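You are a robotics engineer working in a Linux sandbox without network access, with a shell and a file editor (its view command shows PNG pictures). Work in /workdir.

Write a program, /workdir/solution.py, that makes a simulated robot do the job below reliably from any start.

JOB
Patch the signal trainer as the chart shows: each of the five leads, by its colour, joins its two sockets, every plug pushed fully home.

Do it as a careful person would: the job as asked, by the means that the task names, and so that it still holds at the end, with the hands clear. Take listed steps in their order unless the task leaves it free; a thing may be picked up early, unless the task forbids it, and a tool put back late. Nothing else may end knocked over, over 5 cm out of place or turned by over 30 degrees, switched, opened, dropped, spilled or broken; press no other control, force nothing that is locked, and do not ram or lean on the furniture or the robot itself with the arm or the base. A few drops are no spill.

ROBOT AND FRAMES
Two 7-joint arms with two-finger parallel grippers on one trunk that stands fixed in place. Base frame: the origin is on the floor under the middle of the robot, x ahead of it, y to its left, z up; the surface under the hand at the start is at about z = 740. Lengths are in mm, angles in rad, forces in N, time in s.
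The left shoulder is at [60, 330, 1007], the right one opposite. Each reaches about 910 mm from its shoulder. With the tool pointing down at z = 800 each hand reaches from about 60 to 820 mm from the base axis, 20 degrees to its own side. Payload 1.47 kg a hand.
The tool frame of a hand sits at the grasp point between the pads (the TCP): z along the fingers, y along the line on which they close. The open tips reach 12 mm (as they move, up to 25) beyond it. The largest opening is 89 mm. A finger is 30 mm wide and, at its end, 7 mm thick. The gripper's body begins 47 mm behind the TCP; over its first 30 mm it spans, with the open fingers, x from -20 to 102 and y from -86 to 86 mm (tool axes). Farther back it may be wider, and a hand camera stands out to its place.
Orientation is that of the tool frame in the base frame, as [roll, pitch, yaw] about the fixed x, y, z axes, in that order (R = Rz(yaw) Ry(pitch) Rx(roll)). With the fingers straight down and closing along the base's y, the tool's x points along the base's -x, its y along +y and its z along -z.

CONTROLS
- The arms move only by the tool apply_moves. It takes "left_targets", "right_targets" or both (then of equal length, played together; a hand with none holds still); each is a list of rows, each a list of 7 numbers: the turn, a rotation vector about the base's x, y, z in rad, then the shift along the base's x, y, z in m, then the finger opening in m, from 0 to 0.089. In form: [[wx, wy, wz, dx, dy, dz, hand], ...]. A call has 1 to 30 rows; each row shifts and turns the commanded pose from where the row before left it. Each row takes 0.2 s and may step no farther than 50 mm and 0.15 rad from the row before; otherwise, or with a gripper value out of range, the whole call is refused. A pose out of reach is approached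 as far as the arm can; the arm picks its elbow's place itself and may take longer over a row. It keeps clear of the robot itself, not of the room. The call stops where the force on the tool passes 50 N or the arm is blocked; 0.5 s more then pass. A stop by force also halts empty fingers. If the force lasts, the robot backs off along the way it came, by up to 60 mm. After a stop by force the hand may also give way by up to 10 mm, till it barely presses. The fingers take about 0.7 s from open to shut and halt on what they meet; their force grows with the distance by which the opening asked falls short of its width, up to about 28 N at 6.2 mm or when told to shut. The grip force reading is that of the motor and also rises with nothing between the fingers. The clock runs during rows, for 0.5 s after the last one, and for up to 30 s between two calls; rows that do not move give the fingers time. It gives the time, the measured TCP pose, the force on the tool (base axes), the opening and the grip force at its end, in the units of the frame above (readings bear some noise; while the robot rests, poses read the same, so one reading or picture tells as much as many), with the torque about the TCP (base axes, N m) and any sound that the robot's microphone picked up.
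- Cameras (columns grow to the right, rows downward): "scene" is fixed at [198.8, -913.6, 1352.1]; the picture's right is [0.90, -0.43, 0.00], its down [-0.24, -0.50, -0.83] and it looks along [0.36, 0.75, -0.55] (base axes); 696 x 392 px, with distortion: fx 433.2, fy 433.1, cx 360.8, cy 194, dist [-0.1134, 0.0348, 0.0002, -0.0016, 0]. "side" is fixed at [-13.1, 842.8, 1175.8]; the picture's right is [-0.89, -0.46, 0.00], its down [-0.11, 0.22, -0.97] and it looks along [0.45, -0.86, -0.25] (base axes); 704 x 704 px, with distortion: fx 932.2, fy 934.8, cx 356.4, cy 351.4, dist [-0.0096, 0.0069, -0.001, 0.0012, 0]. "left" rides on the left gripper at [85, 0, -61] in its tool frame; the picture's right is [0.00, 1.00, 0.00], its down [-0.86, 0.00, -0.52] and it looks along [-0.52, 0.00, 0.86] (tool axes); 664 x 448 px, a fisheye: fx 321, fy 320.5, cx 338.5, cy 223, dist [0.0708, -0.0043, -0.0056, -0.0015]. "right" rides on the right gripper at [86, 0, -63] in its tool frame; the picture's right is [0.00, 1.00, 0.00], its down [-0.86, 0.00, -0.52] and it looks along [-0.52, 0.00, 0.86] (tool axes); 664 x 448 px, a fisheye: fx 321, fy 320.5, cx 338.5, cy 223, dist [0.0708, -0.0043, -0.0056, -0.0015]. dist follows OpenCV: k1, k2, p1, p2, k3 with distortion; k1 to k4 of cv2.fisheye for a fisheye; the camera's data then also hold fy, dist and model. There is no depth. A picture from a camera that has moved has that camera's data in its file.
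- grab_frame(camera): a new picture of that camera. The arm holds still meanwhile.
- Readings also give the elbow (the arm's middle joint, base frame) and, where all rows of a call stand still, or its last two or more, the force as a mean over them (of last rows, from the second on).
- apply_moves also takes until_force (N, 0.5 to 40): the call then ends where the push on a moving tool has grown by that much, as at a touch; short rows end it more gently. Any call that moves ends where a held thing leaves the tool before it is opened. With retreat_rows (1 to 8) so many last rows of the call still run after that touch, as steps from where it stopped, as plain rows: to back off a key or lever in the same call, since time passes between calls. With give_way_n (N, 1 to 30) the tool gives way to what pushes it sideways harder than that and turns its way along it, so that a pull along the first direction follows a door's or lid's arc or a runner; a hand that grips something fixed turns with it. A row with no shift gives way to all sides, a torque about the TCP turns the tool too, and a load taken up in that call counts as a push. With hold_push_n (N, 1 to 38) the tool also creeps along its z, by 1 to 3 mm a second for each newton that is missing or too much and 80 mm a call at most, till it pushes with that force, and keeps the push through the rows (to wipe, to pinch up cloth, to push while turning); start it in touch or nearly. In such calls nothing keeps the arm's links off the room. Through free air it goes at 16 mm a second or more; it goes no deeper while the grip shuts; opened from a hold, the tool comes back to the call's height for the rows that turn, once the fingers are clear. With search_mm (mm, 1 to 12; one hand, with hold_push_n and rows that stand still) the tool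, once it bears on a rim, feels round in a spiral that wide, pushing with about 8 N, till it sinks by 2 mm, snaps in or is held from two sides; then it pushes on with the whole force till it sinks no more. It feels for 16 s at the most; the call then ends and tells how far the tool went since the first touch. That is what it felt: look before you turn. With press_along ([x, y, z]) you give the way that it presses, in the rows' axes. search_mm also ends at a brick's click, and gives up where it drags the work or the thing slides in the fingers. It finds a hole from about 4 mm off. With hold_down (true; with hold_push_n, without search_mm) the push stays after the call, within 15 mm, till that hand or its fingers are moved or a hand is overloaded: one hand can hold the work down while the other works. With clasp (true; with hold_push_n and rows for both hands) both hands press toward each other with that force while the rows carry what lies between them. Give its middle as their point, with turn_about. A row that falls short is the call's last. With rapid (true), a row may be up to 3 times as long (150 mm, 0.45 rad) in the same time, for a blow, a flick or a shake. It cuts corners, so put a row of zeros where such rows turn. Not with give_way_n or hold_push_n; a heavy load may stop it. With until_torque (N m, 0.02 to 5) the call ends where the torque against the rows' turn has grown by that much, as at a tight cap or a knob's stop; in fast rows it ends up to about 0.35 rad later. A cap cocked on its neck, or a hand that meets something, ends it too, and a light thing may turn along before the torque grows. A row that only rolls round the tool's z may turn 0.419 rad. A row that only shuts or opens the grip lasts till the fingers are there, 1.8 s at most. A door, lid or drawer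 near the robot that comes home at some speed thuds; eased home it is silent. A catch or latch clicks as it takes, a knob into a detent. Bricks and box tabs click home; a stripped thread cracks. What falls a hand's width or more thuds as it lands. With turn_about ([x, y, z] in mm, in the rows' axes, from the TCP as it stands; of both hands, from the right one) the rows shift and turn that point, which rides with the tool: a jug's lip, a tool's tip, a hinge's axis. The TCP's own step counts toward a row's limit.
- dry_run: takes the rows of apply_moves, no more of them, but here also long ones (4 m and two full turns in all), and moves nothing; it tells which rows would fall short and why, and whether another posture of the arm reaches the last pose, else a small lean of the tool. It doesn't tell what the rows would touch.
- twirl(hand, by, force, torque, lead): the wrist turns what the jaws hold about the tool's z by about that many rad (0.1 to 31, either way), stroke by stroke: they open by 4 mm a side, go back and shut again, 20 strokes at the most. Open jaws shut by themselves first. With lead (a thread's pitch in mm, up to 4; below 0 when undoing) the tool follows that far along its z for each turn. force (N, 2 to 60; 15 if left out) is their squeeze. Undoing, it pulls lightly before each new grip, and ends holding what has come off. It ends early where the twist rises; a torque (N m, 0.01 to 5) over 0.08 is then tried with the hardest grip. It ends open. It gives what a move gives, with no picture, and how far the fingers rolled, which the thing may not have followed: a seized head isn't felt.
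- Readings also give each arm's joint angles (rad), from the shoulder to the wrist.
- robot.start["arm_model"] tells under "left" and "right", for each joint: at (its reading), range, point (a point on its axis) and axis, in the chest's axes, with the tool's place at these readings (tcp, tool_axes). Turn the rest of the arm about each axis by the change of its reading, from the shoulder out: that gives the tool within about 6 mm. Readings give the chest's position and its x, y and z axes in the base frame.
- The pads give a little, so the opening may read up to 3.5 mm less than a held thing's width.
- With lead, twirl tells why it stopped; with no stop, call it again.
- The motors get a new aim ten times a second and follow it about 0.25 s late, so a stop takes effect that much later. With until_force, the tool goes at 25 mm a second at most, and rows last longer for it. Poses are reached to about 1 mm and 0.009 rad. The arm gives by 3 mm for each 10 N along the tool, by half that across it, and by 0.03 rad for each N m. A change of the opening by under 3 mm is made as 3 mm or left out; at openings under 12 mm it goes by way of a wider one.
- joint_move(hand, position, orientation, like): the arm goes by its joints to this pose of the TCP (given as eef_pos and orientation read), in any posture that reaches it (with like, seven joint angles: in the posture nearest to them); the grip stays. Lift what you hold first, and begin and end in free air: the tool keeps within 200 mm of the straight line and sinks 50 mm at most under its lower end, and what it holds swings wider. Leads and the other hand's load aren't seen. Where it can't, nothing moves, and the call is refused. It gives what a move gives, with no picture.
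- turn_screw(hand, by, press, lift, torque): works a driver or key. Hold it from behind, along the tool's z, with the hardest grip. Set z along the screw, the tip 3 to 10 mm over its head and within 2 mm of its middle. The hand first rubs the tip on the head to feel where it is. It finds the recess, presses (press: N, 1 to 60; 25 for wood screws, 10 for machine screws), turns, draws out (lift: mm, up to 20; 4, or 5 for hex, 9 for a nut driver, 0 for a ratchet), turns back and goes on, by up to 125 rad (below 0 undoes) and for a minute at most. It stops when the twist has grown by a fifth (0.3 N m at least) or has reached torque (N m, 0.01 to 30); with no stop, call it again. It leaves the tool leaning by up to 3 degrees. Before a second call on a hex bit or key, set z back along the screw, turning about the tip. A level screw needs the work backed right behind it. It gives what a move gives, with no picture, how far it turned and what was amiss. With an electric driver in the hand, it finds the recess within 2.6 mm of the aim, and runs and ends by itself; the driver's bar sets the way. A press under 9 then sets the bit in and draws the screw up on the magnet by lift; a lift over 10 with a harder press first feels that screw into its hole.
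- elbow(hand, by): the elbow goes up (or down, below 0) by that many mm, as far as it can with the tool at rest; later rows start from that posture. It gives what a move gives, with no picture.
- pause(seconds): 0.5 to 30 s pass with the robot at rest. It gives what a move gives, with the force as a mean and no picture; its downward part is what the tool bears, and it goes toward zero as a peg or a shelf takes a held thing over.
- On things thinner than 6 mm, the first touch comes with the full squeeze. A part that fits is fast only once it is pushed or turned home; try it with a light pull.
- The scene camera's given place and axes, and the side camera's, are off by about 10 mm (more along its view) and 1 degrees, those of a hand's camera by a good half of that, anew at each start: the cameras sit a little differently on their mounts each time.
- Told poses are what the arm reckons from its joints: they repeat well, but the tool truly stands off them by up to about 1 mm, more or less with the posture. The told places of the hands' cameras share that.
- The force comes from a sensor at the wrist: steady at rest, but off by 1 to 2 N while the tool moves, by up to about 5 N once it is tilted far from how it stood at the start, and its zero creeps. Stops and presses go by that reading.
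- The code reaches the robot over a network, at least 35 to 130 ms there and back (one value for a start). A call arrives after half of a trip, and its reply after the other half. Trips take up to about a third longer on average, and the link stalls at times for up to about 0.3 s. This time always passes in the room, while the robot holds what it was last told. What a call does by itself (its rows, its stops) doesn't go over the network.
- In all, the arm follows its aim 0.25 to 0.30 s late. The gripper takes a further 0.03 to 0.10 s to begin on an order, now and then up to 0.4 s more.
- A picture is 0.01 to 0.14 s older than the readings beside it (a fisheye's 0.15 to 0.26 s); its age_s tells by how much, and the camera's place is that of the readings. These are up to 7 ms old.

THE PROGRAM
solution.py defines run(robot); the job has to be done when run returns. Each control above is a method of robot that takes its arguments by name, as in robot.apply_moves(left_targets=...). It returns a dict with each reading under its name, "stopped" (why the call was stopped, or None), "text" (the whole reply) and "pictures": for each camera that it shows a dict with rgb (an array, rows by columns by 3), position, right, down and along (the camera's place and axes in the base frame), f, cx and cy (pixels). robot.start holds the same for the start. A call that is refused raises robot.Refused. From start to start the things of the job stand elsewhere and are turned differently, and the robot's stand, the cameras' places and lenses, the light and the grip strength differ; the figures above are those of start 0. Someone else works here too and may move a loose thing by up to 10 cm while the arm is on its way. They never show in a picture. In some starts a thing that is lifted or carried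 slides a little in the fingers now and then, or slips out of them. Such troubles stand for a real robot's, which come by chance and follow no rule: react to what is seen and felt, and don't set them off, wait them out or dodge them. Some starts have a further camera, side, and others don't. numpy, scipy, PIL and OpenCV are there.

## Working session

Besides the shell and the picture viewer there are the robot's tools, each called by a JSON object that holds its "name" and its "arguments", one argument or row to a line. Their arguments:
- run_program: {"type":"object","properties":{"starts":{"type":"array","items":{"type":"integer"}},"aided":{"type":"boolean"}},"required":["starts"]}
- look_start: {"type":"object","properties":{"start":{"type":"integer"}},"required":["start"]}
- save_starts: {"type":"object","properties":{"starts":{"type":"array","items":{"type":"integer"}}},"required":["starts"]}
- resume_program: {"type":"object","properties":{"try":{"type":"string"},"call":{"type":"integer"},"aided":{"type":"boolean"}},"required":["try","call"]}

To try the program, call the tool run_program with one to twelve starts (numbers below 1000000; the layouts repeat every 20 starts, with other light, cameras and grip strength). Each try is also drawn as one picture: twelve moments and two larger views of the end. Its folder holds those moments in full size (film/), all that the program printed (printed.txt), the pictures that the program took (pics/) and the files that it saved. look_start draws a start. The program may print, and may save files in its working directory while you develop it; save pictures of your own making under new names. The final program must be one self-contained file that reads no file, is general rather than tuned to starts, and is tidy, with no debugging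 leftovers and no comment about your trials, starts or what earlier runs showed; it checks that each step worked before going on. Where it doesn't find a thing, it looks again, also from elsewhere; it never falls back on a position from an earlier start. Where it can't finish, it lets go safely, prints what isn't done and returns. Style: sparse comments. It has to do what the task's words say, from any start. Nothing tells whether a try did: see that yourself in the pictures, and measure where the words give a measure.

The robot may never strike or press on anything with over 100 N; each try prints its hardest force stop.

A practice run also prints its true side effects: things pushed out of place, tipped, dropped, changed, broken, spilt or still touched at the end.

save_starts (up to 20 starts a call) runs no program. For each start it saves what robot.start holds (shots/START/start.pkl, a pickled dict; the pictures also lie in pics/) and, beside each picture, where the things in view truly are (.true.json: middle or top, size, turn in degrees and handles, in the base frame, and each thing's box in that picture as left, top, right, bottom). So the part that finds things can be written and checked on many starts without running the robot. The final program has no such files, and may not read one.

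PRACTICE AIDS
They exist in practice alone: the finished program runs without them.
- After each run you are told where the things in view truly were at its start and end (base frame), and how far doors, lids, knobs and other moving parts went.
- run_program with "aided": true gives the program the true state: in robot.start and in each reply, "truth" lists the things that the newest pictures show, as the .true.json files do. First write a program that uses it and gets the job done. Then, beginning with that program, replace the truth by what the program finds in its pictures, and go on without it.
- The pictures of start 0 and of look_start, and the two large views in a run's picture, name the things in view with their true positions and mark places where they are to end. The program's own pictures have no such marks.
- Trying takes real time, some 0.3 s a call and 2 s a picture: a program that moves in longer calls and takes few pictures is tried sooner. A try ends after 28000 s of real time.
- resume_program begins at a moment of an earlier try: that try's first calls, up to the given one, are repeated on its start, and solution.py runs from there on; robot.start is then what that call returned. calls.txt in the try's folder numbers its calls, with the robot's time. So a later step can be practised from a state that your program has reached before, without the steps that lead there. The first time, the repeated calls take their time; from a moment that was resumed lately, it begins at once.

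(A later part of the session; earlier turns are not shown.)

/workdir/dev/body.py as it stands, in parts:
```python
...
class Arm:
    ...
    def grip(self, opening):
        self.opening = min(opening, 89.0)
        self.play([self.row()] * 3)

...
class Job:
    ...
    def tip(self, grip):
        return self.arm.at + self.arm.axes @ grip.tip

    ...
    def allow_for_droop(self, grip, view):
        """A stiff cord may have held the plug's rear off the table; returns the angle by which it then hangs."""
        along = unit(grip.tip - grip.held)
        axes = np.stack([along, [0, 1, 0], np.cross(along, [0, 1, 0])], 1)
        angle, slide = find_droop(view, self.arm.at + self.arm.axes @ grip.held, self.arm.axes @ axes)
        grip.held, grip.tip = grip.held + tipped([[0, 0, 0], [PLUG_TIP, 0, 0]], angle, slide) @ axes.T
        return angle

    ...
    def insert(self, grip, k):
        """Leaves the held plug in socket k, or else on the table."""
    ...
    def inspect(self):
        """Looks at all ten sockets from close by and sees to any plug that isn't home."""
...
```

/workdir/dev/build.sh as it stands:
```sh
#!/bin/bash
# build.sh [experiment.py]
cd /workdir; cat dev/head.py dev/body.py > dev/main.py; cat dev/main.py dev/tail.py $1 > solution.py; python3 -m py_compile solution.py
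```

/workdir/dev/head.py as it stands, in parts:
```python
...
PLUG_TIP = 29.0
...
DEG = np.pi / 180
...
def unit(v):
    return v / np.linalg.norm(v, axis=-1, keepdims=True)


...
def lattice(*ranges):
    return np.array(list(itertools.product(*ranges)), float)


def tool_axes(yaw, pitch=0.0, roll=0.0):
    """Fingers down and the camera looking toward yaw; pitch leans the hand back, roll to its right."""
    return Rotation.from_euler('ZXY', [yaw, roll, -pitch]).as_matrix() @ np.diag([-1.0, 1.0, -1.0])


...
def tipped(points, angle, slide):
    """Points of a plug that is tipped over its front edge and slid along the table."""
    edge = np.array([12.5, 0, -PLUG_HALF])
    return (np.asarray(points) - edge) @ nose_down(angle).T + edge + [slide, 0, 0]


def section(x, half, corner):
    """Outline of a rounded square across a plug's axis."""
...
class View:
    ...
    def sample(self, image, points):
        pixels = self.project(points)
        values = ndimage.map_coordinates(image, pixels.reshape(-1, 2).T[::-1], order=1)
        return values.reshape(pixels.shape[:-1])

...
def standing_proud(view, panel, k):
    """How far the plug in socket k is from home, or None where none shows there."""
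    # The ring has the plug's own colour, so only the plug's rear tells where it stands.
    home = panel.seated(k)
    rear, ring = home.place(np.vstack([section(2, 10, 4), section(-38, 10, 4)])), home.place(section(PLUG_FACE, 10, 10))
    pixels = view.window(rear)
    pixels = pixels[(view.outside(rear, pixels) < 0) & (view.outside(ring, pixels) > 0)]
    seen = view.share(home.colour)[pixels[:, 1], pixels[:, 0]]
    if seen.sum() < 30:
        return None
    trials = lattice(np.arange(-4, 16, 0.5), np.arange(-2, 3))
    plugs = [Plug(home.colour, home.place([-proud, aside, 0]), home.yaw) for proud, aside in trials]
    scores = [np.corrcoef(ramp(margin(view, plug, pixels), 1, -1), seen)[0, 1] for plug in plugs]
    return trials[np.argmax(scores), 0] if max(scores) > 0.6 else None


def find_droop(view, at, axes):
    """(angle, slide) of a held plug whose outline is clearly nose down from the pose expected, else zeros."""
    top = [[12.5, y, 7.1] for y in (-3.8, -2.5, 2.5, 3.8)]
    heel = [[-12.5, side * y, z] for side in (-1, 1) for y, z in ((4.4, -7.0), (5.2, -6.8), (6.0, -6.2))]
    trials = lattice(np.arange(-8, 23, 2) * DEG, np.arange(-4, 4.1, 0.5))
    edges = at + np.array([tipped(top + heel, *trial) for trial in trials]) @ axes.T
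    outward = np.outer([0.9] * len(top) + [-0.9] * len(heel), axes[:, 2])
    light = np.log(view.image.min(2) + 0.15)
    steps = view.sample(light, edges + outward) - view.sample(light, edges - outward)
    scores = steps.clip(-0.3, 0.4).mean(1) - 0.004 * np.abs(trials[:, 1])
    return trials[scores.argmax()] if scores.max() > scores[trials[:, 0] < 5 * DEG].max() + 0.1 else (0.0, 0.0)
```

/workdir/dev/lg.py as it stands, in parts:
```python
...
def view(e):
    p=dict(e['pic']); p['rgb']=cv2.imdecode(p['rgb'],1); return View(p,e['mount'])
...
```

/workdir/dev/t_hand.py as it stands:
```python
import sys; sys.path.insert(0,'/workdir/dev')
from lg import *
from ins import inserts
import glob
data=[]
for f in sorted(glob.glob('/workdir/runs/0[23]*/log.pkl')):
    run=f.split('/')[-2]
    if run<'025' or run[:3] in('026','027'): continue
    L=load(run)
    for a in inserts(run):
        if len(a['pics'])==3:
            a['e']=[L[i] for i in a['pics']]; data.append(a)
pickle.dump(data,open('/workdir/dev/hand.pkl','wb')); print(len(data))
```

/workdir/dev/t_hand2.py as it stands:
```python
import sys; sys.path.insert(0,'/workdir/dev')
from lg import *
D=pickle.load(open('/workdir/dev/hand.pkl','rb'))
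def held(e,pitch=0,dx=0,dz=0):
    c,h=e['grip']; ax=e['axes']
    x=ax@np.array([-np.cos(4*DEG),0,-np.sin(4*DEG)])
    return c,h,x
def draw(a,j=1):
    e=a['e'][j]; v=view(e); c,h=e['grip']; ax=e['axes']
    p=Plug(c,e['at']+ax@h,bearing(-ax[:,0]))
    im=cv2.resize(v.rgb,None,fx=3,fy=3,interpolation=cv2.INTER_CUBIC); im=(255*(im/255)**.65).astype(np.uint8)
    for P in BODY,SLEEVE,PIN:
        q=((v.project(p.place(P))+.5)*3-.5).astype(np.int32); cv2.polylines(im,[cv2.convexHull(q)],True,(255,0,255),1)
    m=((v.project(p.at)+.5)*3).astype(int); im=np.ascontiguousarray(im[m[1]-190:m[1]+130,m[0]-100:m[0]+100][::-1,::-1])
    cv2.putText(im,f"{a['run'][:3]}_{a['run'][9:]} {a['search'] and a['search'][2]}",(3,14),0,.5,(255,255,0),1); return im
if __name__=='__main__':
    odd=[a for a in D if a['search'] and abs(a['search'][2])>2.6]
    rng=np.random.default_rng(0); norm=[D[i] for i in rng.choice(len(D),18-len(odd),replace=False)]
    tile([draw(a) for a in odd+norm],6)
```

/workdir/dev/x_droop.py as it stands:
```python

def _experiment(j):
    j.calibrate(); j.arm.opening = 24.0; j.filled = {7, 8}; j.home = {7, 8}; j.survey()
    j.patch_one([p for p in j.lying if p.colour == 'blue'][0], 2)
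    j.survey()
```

```bash
cd /workdir; cat > dev/f.sh <<'EOF'
#!/bin/bash
sed "s/{'until_force': \([0-9.]*\)}/u\1/; s/stopped in row/S/; s/(right hand): //; s/the force on the tool changed by as much as was asked.*/touch/; s/^ *//; s/stops so far: [0-9]*, the hardest at [0-9]* N//; s/ J \[[^]]*\]//" | cut -c1-${1:-150}
EOF
chmod +x dev/f.sh; for r in 037 038; do sed -n '/> patch_one/,$p' runs/${r}_start20019/log.txt | dev/f.sh; echo; done
```

```text
> patch_one  blue[ 504.2 -142.9  747. ]@35/0.74 2
> aim  blue[ 504.2 -142.9  747. ]@35/0.74
< plan = Grip(sq=True,turn=0,lean=4,w=24,z=767.3,held=None)  
#16 t206 r n9 [ 488.6 -153.2  885. ] F [ 0.3  0.1 -0.8] w 24.3  
#17 PIC 7 aim
< plan = Grip(sq=True,turn=0,lean=4,w=24,z=767.3,held=None)  
< aim = [blue[ 505.  -142.2  747. ]@35/0.72, Grip(sq=True,turn=0,lean=4,w=24,z=767.3,held=None)]  
> take  Grip(sq=True,turn=0,lean=4,w=24,z=767.3,held=None)
#18 t208 r n3 [ 491.3 -151.9  884.9] F [-0.  -0.4 -0.3] w 24.3  
#19 t213 r n4 [ 495.5 -148.2  783.5] F [ 0.2  0.  -0.3] w 24.3 u6 
#20 t213 r n1 [ 497.5 -148.7  783.6] F [ 0.  -0.4 -0.2] w 24.3 u6 
#21 t216 r n8 [ 497.7 -147.6  767.3] F [ 0.  -0.5 -0.1] w 24.3 u2.5 
#22 t217 r n3 [ 497.7 -147.6  767.4] F [-0.1 -0.4 -0.2] w 17.3  
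< take = True Grip(sq=True,turn=0,lean=4,w=24,z=767.3,held=[-7.7  0.  19.6]) 
#23 t220 r n2 [ 493.4 -150.6  829.1] F [-0.3 -0.3 -0.5] w 17.3 u6 
#24 t223 r n2 [ 497.2 -182.5  885.5] F [ 0.3 -0.3 -0.7] w 17.3 u6 
> insert  Grip(sq=True,turn=0,lean=4,w=24,z=767.3,held=[-7.7  0.  19.6]) 2
> line_up  Grip(sq=True,turn=0,lean=4,w=24,z=767.3,held=[-7.7  0.  19.6]) 2
#25 t228 r n6 [504.1 -88.6 884.9] F [ 0.2 -0.4 -0.7] w 17.3 u6 
#26 PIC 8 line_up
#27 t232 r n5 [502.7 -89.3 805.6] F [ 0.1 -0.2 -0.3] w 17.3 u6 
#28 PIC 9 line_up
< track_panel = [5, 6, 0, 2, 4, 9] [ 578.7 -202.4  785.4] 7.06  
< find_droop = [0.00, 0.00]  
#29 t234 r n4 [519.5 -85.7 804.6] F [ 0.1 -0.5 -0.5] w 17.3 u6 
#30 PIC 10 line_up
< track_panel = [5, 6, 0, 1, 2, 3, 4] [ 578.5 -202.4  785.4] 7.05  
#31 t235 r n2 [522.8 -86.1 805.5] F [ 0.3 -0.4 -0.7] w 17.3  
#32 t236 r n2 [523.6 -85.6 804.3] F [ 0.2 -0.1 -0.5] w 17.3  
#33 t237 r n2 [522.  -86.1 805.3] F [-0.2 -0.3 -0.4] w 17.3  
< line_up = True  
> enter  Grip(sq=True,turn=0,lean=4,w=24,z=767.3,held=[-7.7  0.  19.6])
#34 t240 r n8 [529.2 -84.7 804.6] F [-3.9 -0.9  0.2] w 17.3 u7 
< enter = False  
#35 t242 r n7 [508.3 -88.  805.2] F [ 0.4 -0.2 -0.7] w 17.3  
> set_down  Grip(sq=True,turn=0,lean=4,w=24,z=767.3,held=[-7.7  0.  19.6])
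< free_spot = blue[ 489.  -126.2  747. ]@65/0.00  
#36 t245 r n2 [503.3 -88.1 885.7] F [ 0.3 -0.3 -0.6] w 17.3 u6 
#37 t246 r n1 [502.9 -88.1 884.8] F [ 0.1 -0.4 -0.4] w 17.3 u6 
#38 t253 r n30 [ 488.  -124.2  884.6] F [ 0.3 -0.1 -0.5] w 17.6 u6 
#39 t255 r n10 [ 483.8 -134.1  884.5] F [ 0.2 -0.2 -0.6] w 17.6 u6 
#40 t260 r n3 [ 483.9 -135.1  791.9] F [ 0.1  0.  -0.5] w 17.3 u6 
#41 t262 r n10 [ 485.5 -135.   767.2] F [-0.2 -0.3  0.6] w 17.3 u2.5 
< set_down = None  
#42 t264 r n3 [ 485.5 -135.   767.2] F [-0.1 -0.1  0. ] w 25.6  
#43 t269 r n3 [ 481.8 -141.3  884.4] F [ 0.1 -0.4 -0.2] w 25.6 u6 
< insert = None  
< patch_one = None  
> survey 
#44 t271 r n9 [ 454.6 -218.3 1040. ] F [-0.3 -0.3  0.1] w 22.7  
#45 PIC 11 survey
#46 t275 r n0 [ 454.8 -218.3 1040.3] F [ 0.2 -0.4 -0.4] w 22.7 {'hand': 'right'} 
< track_panel = [0, 4, 8, 9, 10, 11, 1, 5] [ 578.6 -202.9  785.4] 7.27  
< survey = None [white[ 332.4 -398.9  747. ]@-86/0.97, green[ 426.1 -405.9  747. ]@-91/0.96, white[304.9 -26.2 747. ]@95/0.95, green[429.1 -36.4 747. 
END {8, 7} {'red': 0, 'blue': 1, 'yellow': 0, 'green': 0, 'white': 0}

> patch_one  blue[530.9 -86.5 747. ]@-6/0.95 2
> aim  blue[530.9 -86.5 747. ]@-6/0.95
< plan = Grip(sq=True,turn=0,lean=4,w=24,z=767.3,held=None)  
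#16 t327 r n8 [512.8 -85.  885.2] F [ 0.4  0.1 -0.5] w 24.0  
#17 PIC 7 aim
< plan = Grip(sq=True,turn=0,lean=4,w=24,z=767.3,held=None)  
< aim = [blue[530.2 -88.  747. ]@4/0.91, Grip(sq=True,turn=0,lean=4,w=24,z=767.3,held=None)]  
> take  Grip(sq=True,turn=0,lean=4,w=24,z=767.3,held=None)
#18 t329 r n4 [513.2 -89.3 885. ] F [ 0.1 -0.3 -0.2] w 24.0  
#19 t334 r n4 [518.9 -88.4 783.3] F [0.  0.  0.2] w 24.0 u6 
#20 t334 r n1 [520.  -88.8 783.3] F [ 0.1 -0.3 -0.4] w 24.0 u6 
#21 t337 r n8 [521.  -88.5 767.4] F [ 0.3  0.  -0.1] w 24.0 u2.5 
#22 t338 r n3 [521.  -88.6 767.5] F [ 0.4 -0.  -0.1] w 14.4  
< take = True Grip(sq=True,turn=0,lean=4,w=24,z=767.3,held=[-7.8 -0.  21.1]) 
#23 t341 r n2 [517.1 -89.2 829.6] F [ 0.  -0.1 -0.4] w 14.4 u6 
#24 t344 r n2 [ 521.3 -123.5  885.2] F [-0.2  0.  -0.7] w 14.4 u6 
> insert  Grip(sq=True,turn=0,lean=4,w=24,z=767.3,held=[-7.8 -0.  21.1]) 2
> line_up  Grip(sq=True,turn=0,lean=4,w=24,z=767.3,held=[-7.8 -0.  21.1]) 2
#25 t347 r n3 [503.8 -88.6 884.5] F [ 0.1 -0.3 -0.6] w 14.4 u6 
#26 PIC 8 line_up
#27 t351 r n5 [503.9 -88.6 806.4] F [-0.3 -0.2 -0.5] w 14.4 u6 
#28 PIC 9 line_up
< track_panel = [5, 6, 7, 0, 2, 4, 9] [ 578.8 -202.   785.4] 7.17  
< find_droop = [ 0.3 -3.5]  
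#29 t353 r n5 [515.2 -86.6 800.2] F [-0.2 -0.2 -0.2] w 14.4 u6 
#30 PIC 10 line_up
< track_panel = [5, 6, 7, 4] [ 577.9 -201.2  785.4] 7.70  
#31 t354 r n2 [517.  -85.  800.5] F [-0.3 -0.3 -0.2] w 14.4  
< line_up = True  
> enter  Grip(sq=True,turn=0,lean=4,w=24,z=767.3,held=[-7.   0.  17.8])
#32 t357 r n8 [526.9 -84.7 800.8] F [ 0.  -2.2 -0.3] w 14.4 u7 
< enter = True  
> push_home  Grip(sq=True,turn=0,lean=4,w=24,z=767.3,held=[-7.   0.  17.8]) [-0.3 -0.3 -0.2]
#33 t358 r n4 [531.4 -84.  800.6] F [-3.4 -4.   1.7] w 14.4  
#34 t359 r n3 [532.6 -84.  800.9] F [-2.3 -2.3  0.1] w 14.4  
#35 t360 r n3 [533.7 -84.  800.8] F [-5.5 -3.2  1.1] w 14.4  
#36 t362 r n3 [533.7 -84.  800.9] F [-9.3 -3.4  2.6] w 14.4  
#37 t364 r n7 [535.8 -83.7 800.5] F [-6.9 -1.3 -0.7] w 14.4  
#38 t365 r n3 [535.9 -83.7 800.5] F [-10.2  -3.    1.1] w 14.4  
#39 t367 r n7 [539.1 -83.6 800.5] F [-6.9 -1.2 -0.5] w 14.4  heard: snap
#40 t368 r n3 [539.1 -83.5 800.5] F [-9.8 -2.9  0.8] w 14.4  
#41 t370 r n7 [540.4 -83.4 800.4] F [-11.   -1.8   1.4] w 14.4  
#42 t371 r n2 [540.4 -83.3 800.3] F [-3.7 -2.2 -0.4] w 14.4  
< push_home = None True 
#43 t372 r n3 [541.7 -82.7 801.3] F [-2.6 -1.   0.4] w 24.3  
#44 t376 r n3 [511.9 -86.  884.9] F [-0.5 -0.6 -0.5] w 24.3 u6 
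> secure  2 True
#45 t377 r n2 [512.3 -86.1 884.8] F [-0.1 -0.3 -0.3] w 24.3  
#46 PIC 11 secure
< track_panel = [0, 1, 2, 3, 4, 5, 6, 7, 8, 9, 10, 11] [ 578.5 -201.8  785.4] 7.25  
< standing_proud 2 = 0.00  
< secure = None  
< insert = None  
< patch_one = None  
> survey 
#47 t380 r n8 [ 454.8 -217.6 1040.4] F [-0.2 -0.6 -0. ] w 24.3  
#48 PIC 12 survey
< track_panel = [0, 1, 2, 3, 5, 6, 9, 10, 11] [ 578.6 -202.8  785.4] 7.23  
< survey = None [white[ 332.6 -398.7  747. ]@-86/0.98, green[429.2 -36.3 747. ]@90/0.97, green[ 426.2 -405.9  747. ]@-91/0.97, white[305.4 -27.  747. 
END {8, 2, 7} {'red': 0, 'blue': 1, 'yellow': 0, 'green': 0, 'white': 0}
```

```bash
cd /workdir; python3 - <<'EOF'
h = open('dev/head.py').read(); s = open('dev/body.py').read()
def rep(old, new):
    global h, s
    assert (h + s).count(old) == 1, old
    h, s = h.replace(old, new), s.replace(old, new)
rep('''def find_droop(view, at, axes):
    """(angle, slide) of a held plug whose outline is clearly nose down from the pose expected, else zeros."""
    top = [[12.5, y, 7.1] for y in (-3.8, -2.5, 2.5, 3.8)]
    heel = [[-12.5, side * y, z] for side in (-1, 1) for y, z in ((4.4, -7.0), (5.2, -6.8), (6.0, -6.2))]
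    trials = lattice(np.arange(-8, 23, 2) * DEG, np.arange(-4, 4.1, 0.5))
    edges = at + np.array([tipped(top + heel, *trial) for trial in trials]) @ axes.T
    outward = np.outer([0.9] * len(top) + [-0.9] * len(heel), axes[:, 2])
    light = np.log(view.image.min(2) + 0.15)
    steps = view.sample(light, edges + outward) - view.sample(light, edges - outward)
    scores = steps.clip(-0.3, 0.4).mean(1) - 0.004 * np.abs(trials[:, 1])
    return trials[scores.argmax()] if scores.max() > scores[trials[:, 0] < 5 * DEG].max() + 0.1 else (0.0, 0.0)
''', '''def skyline(roll):
    """Points on a rolled plug's front top edge and on its rear bottom edge beside the sleeve."""
    rim = Rotation.from_euler('x', roll).apply(section(0, 7.1, 3.3))
    _, across, up = np.array(sorted(rim[rim[:, 2] > 0], key=lambda p: p[1])).T
    top, heel = ([[12.5, y, np.interp(y, across, up)] for y in np.r_[ys, np.negative(ys)]]
                 for ys in ((2.5, 3.8), (4.4, 5.2, 6.0)))
    return np.vstack([top, np.negative(heel)])


def find_droop(view, at, axes, rolls):
    """(angle, slide) of a held plug whose outline is clearly nose down from the pose expected, else zeros."""
    trials = lattice(np.arange(-8, 23, 2) * DEG, np.arange(-4, 4.1, 0.5))
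    light, outlines = np.log(view.image.min(2) + 0.15), np.array([skyline(roll) for roll in rolls])
    edges = at + np.array([tipped(outlines, *trial) for trial in trials]) @ axes.T
    outward = 0.9 * np.sign(outlines[..., 2:]) * axes[:, 2]
    steps = view.sample(light, edges + outward) - view.sample(light, edges - outward)
    scores = steps.clip(-0.3, 0.4).mean(2).max(1) - 0.004 * np.abs(trials[:, 1])
    return trials[scores.argmax()] if scores.max() > scores[trials[:, 0] < 5 * DEG].max() + 0.1 else (0.0, 0.0)
''')
rep('''        along = unit(grip.tip - grip.held)
        axes = np.stack([along, [0, 1, 0], np.cross(along, [0, 1, 0])], 1)
        angle, slide = find_droop(view, self.arm.at + self.arm.axes @ grip.held, self.arm.axes @ axes)
''', '''        arm, along = self.arm, unit(grip.tip - grip.held)
        axes = np.stack([along, [0, 1, 0], np.cross(along, [0, 1, 0])], 1)
        rolls = np.array([0] if arm.width < 15.8 else [-30, 30, 45]) * DEG
        angle, slide = find_droop(view, arm.at + arm.axes @ grip.held, arm.axes @ axes, rolls)
''')
open('dev/head.py', 'w').write(h); open('dev/body.py', 'w').write(s)
EOF
dev/build.sh; sed -i 's/if run<.025. or run\[:3\] in(.026.,.027.): continue/if run<"025" or run[:3] in("026","027","038"): continue/' dev/t_hand.py; python3 dev/t_hand.py
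cat > dev/t_hand4.py <<'EOF'
import sys,types,inspect; sys.path.insert(0,'/workdir/dev')
from t_hand2 import *
np.set_printoptions(precision=2)
G=[]
exec(inspect.getsource(main.find_droop).replace("    return trials","    G.append((trials[scores.argmax()]/[DEG,1], scores.max(), scores.max() - scores[trials[:, 0] < 5 * DEG].max()))\n    return trials"),vars(main)); main.G=G
for i,a in enumerate(D):
    e=a['e'][1]; c,h=e['grip']
    g=types.SimpleNamespace(held=h.copy(),tip=h+tool_axes(0,4*DEG).T@[PLUG_TIP,0,0]); t0=g.tip.copy()
    j=types.SimpleNamespace(arm=types.SimpleNamespace(at=e['at'],axes=e['axes'],width=e['width']))
    ang=Job.allow_for_droop(j,g,view(e))
    if G[-1][2]>.025 or e['width']>15.8: print(a['run'],a['colour'],e['width'],a['search'],a['snap'],round(ang/DEG),e['axes']@(g.tip-t0),G[-1][0],np.array(G[-1][1:]))
EOF
python3 dev/t_hand4.py
```

```text
557
025_start258 yellow 17.2 None True 0 [0. 0. 0.] [0. 0.] [0.4 0. ]
028_start261 red 17.1 None True 0 [-0. -0. -0.] [-4.  0.] [0.4 0. ]
028_start262 red 17.1 None True 0 [0. 0. 0.] [-2.  0.] [0.4 0. ]
028_start262 yellow 17.1 None True 0 [0. 0. 0.] [-2.  -1.5] [0.39 0.  ]
028_start271 red 14.3 [3.9, -1.0, 4.6] False 14 [-0.29  0.04 -4.2 ] [14.  -1.5] [0.39 0.18]
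028_start273 red 17.2 None True 0 [-0.  0. -0.] [-4.  0.] [0.4 0. ]
028_start273 yellow 17.2 None True 0 [-0.  0. -0.] [-2.  0.] [0.4 0. ]
028_start278 yellow 17.1 None True 0 [-0. -0. -0.] [-2.  0.] [0.4 0. ]
029_start291 yellow 17.3 None True 0 [-0.  0. -0.] [-2.  0.] [0.4 0. ]
029_start293 green 14.3 [5.3, -1.0, 5.1] True 0 [-0.  0. -0.] [ 8.  -3.5] [0.38 0.06]
029_start293 green 17.1 None True 0 [-0.  0. -0.] [-2.  0.] [0.4 0. ]
029_start299 red 17.3 [5.6, 0.9, 1.6] True 0 [0. 0. 0.] [0. 0.] [0.4 0. ]
030_start281 red 17.2 None True 0 [-0. -0. -0.] [-2.  0.] [0.4 0. ]
030_start282 red 17.3 None True 0 [-0.  0. -0.] [-4.  0.] [0.4 0. ]
030_start282 yellow 17.3 None True 0 [0. 0. 0.] [0. 0.] [0.4 0. ]
035_start20019 blue 17.3 [3.3, -1.1, 6.6] False 18 [-2.63 -0.34 -5.44] [18. -4.] [0.29 0.1 ]
035_start20019 blue 14.4 [3.7, -1.6, 7.0] False 16 [-2.21 -0.29 -4.81] [16.  -3.5] [0.39 0.15]
035_start20019 blue 14.4 [3.4, 0.2, 7.0] False 16 [-2.19 -0.32 -4.82] [16.  -3.5] [0.39 0.15]
035_start20019 blue 14.4 [3.7, -1.1, 6.7] False 16 [-2.21 -0.21 -4.82] [16.  -3.5] [0.39 0.16]
036_start20019 blue 17.3 [6.5, 1.0, 1.3] True 0 [-0. -0. -0.] [ 0.  -0.5] [0.4 0. ]
037_start20019 blue 17.3 None None 0 [-0. -0. -0.] [18. -4.] [0.27 0.09]
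```

```bash
cd /workdir; sed -i 's/5 \* DEG\].max() + 0.1 else/5 * DEG].max() + 0.05 else/' dev/head.py dev/body.py; dev/build.sh dev/x_droop.py; grep -c "max() + 0.05 else" solution.py
```

```text
1
```

{"name": "resume_program", "arguments": {
  "try": "035_start20019",
  "call": 96
}}

```text
start 20019: the program ran to its end; ended at 272 s after 51 calls; force stops 0; side effects: none; picture: runs/039_start20019/film.png
truly, at the start (base frame, mm): red patch lead middle [511.0, -122.0, 743.0]; red patch plug middle [516.0, 66.0, 747.0], turned -5.0 degrees; red patch plug middle [505.0, -310.0, 747.0], turned 178.0 degrees; blue patch lead middle [520.0, -265.0, 743.0]; blue patch plug middle [525.0, -77.0, 747.0], turned -173.0 degrees; blue patch plug middle [516.0, -453.0, 747.0], turned -10.0 degrees; yellow patch lead middle [373.0, -230.0, 743.0]; yellow patch plug middle [373.0, -42.0, 747.0], turned -19.0 degrees; yellow patch plug middle [373.0, -418.0, 747.0], turned -165.0 degrees; green patch lead middle [428.0, -221.0, 743.0]; green patch plug middle [430.0, -33.0, 747.0], turned 179.0 degrees; green patch plug middle [427.0, -409.0, 747.0], turned 5.0 degrees; white patch lead middle [320.0, -213.0, 743.0]; white patch plug middle [306.0, -26.0, 747.0], turned 9.0 degrees; white patch plug middle [334.0, -401.0, 747.0], turned 178.0 degrees; brass thumb nut middle [369.0, 68.0, 747.0], turned -90.0 degrees
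truly, at the end (base frame, mm): red patch lead middle [478.0, -155.0, 753.0]; red patch plug middle [507.0, 14.0, 747.0], turned -18.0 degrees; red patch plug middle [576.0, -256.0, 786.0], turned -132.0 degrees; blue patch lead middle [502.0, -176.0, 764.0]; blue patch plug middle [554.0, -82.0, 786.0], turned -83.0 degrees; blue patch plug middle [581.0, -291.0, 786.0], turned -98.0 degrees; yellow patch lead middle [373.0, -230.0, 743.0]; yellow patch plug middle [373.0, -42.0, 747.0], turned -19.0 degrees; yellow patch plug middle [373.0, -418.0, 747.0], turned -165.0 degrees; green patch lead middle [428.0, -221.0, 743.0]; green patch plug middle [430.0, -33.0, 747.0], turned 178.0 degrees; green patch plug middle [427.0, -409.0, 747.0], turned 6.0 degrees; white patch lead middle [320.0, -213.0, 743.0]; white patch plug middle [306.0, -26.0, 747.0], turned 9.0 degrees; white patch plug middle [334.0, -401.0, 747.0], turned 178.0 degrees; signal trainer middle [634.0, -196.0, 795.0], turned -83.0 degrees
3 [0, 1, 0, 0, 0]
```

```bash
cd /workdir; sed -n '/> insert/,/< insert/p' runs/039_start20019/log.txt | dev/f.sh
```

```text
> insert  Grip(sq=True,turn=0,lean=4,w=24,z=767.3,held=[-8.1  0.  20.3]) 2
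> line_up  Grip(sq=True,turn=0,lean=4,w=24,z=767.3,held=[-8.1  0.  20.3]) 2
#25 t228 r n6 [502.6 -89.1 884.3] F [ 0.1 -0.3 -0.4] w 17.3 u6 
#26 PIC 8 line_up
#27 t232 r n5 [502.6 -89.  806. ] F [ 0.1 -0.1 -0.4] w 17.3 u6 
#28 PIC 9 line_up
< track_panel = [5, 6, 0, 2, 4, 9] [ 579.3 -202.2  785.3] 7.10  
< find_droop = [ 0.3 -4. ]  
#29 t234 r n6 [516.  -86.4 798.4] F [-0.  -0.4 -0.5] w 17.3 u6 
#30 PIC 10 line_up
< track_panel = [5, 6, 0, 1, 2, 3, 4] [ 578.6 -201.7  785.3] 6.86  
#31 t235 r n2 [519.8 -85.7 799.5] F [-0.2 -0.2 -0.3] w 17.3  
#32 t236 r n2 [519.7 -85.8 799.5] F [ 0.1 -0.2 -0.3] w 17.3  
#33 t237 r n2 [519.7 -85.9 798.1] F [-0.5 -0.5 -0.1] w 17.3  
< line_up = True  
> enter  Grip(sq=True,turn=0,lean=4,w=24,z=767.3,held=[-7.1  0.  16.7])
#34 t239 r n8 [522.6 -85.3 797.4] F [-0.5 -0.2  0.2] w 17.3 u7 S 7 touch
#35 t244 r n3 [530.5 -85.4 800.7] F [-7.  -1.4  0.2] w 17.3 {'hold_push_n': 9, 'search_mm': 5} the right tool went since the first touch: [7.7, -0.3, 
< enter = True  
> push_home  Grip(sq=True,turn=0,lean=4,w=24,z=767.3,held=[-7.1  0.  16.7]) [-0.5 -0.5 -0.1]
#36 t245 r n3 [530.5 -85.3 800.7] F [-10.4  -3.8   2.9] w 17.3  
#37 t247 r n7 [532.1 -85.  800.4] F [-11.2  -2.4   1.5] w 17.3  
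#38 t249 r n7 [535.1 -84.7 799.7] F [-7.2 -0.7 -1.8] w 17.3  
#39 t250 r n3 [535.1 -84.7 799.8] F [-9.7 -2.1 -0.6] w 17.3  
#40 t252 r n7 [538.  -84.3 799.2] F [-8.9 -1.2 -1.1] w 16.8  
#41 t254 r n7 [540.1 -84.  799.4] F [-8.5 -1.5 -0.9] w 16.8  heard: snap
#42 t256 r n7 [540.9 -83.9 799.2] F [-9.3 -1.6 -0.3] w 16.8  
#43 t258 r n7 [541.  -83.9 799. ] F [-12.6  -3.    0.8] w 16.8  
#44 t259 r n2 [541.  -83.9 798.9] F [-3.5 -0.5 -2.6] w 16.8  
< push_home = None True 
#45 t261 r n3 [541.  -83.9 798.9] F [-0.2 -0.1 -0.4] w 25.3  
#46 t265 r n3 [509.6 -88.5 886.7] F [-0.1 -0.3 -0.5] w 25.3 u6 
> secure  2 True
#47 t266 r n2 [509.6 -88.6 886.6] F [ 0.1 -0.2 -0.1] w 25.3  
#48 PIC 11 secure
< track_panel = [0, 1, 2, 3, 4, 5, 6, 8, 9, 10] [ 579.2 -202.1  785.3] 7.26  
< standing_proud 2 = -1.00  
< secure = None  
< insert = None  
```

```bash
cd /workdir; dev/build.sh; cp dev/main.py dev/final_040.py; awk 'length>125' dev/main.py | wc -l; python3 -m pyflakes dev/main.py 2>&1 | head
```

```text
0
python3.13: No module named pyflakes
```

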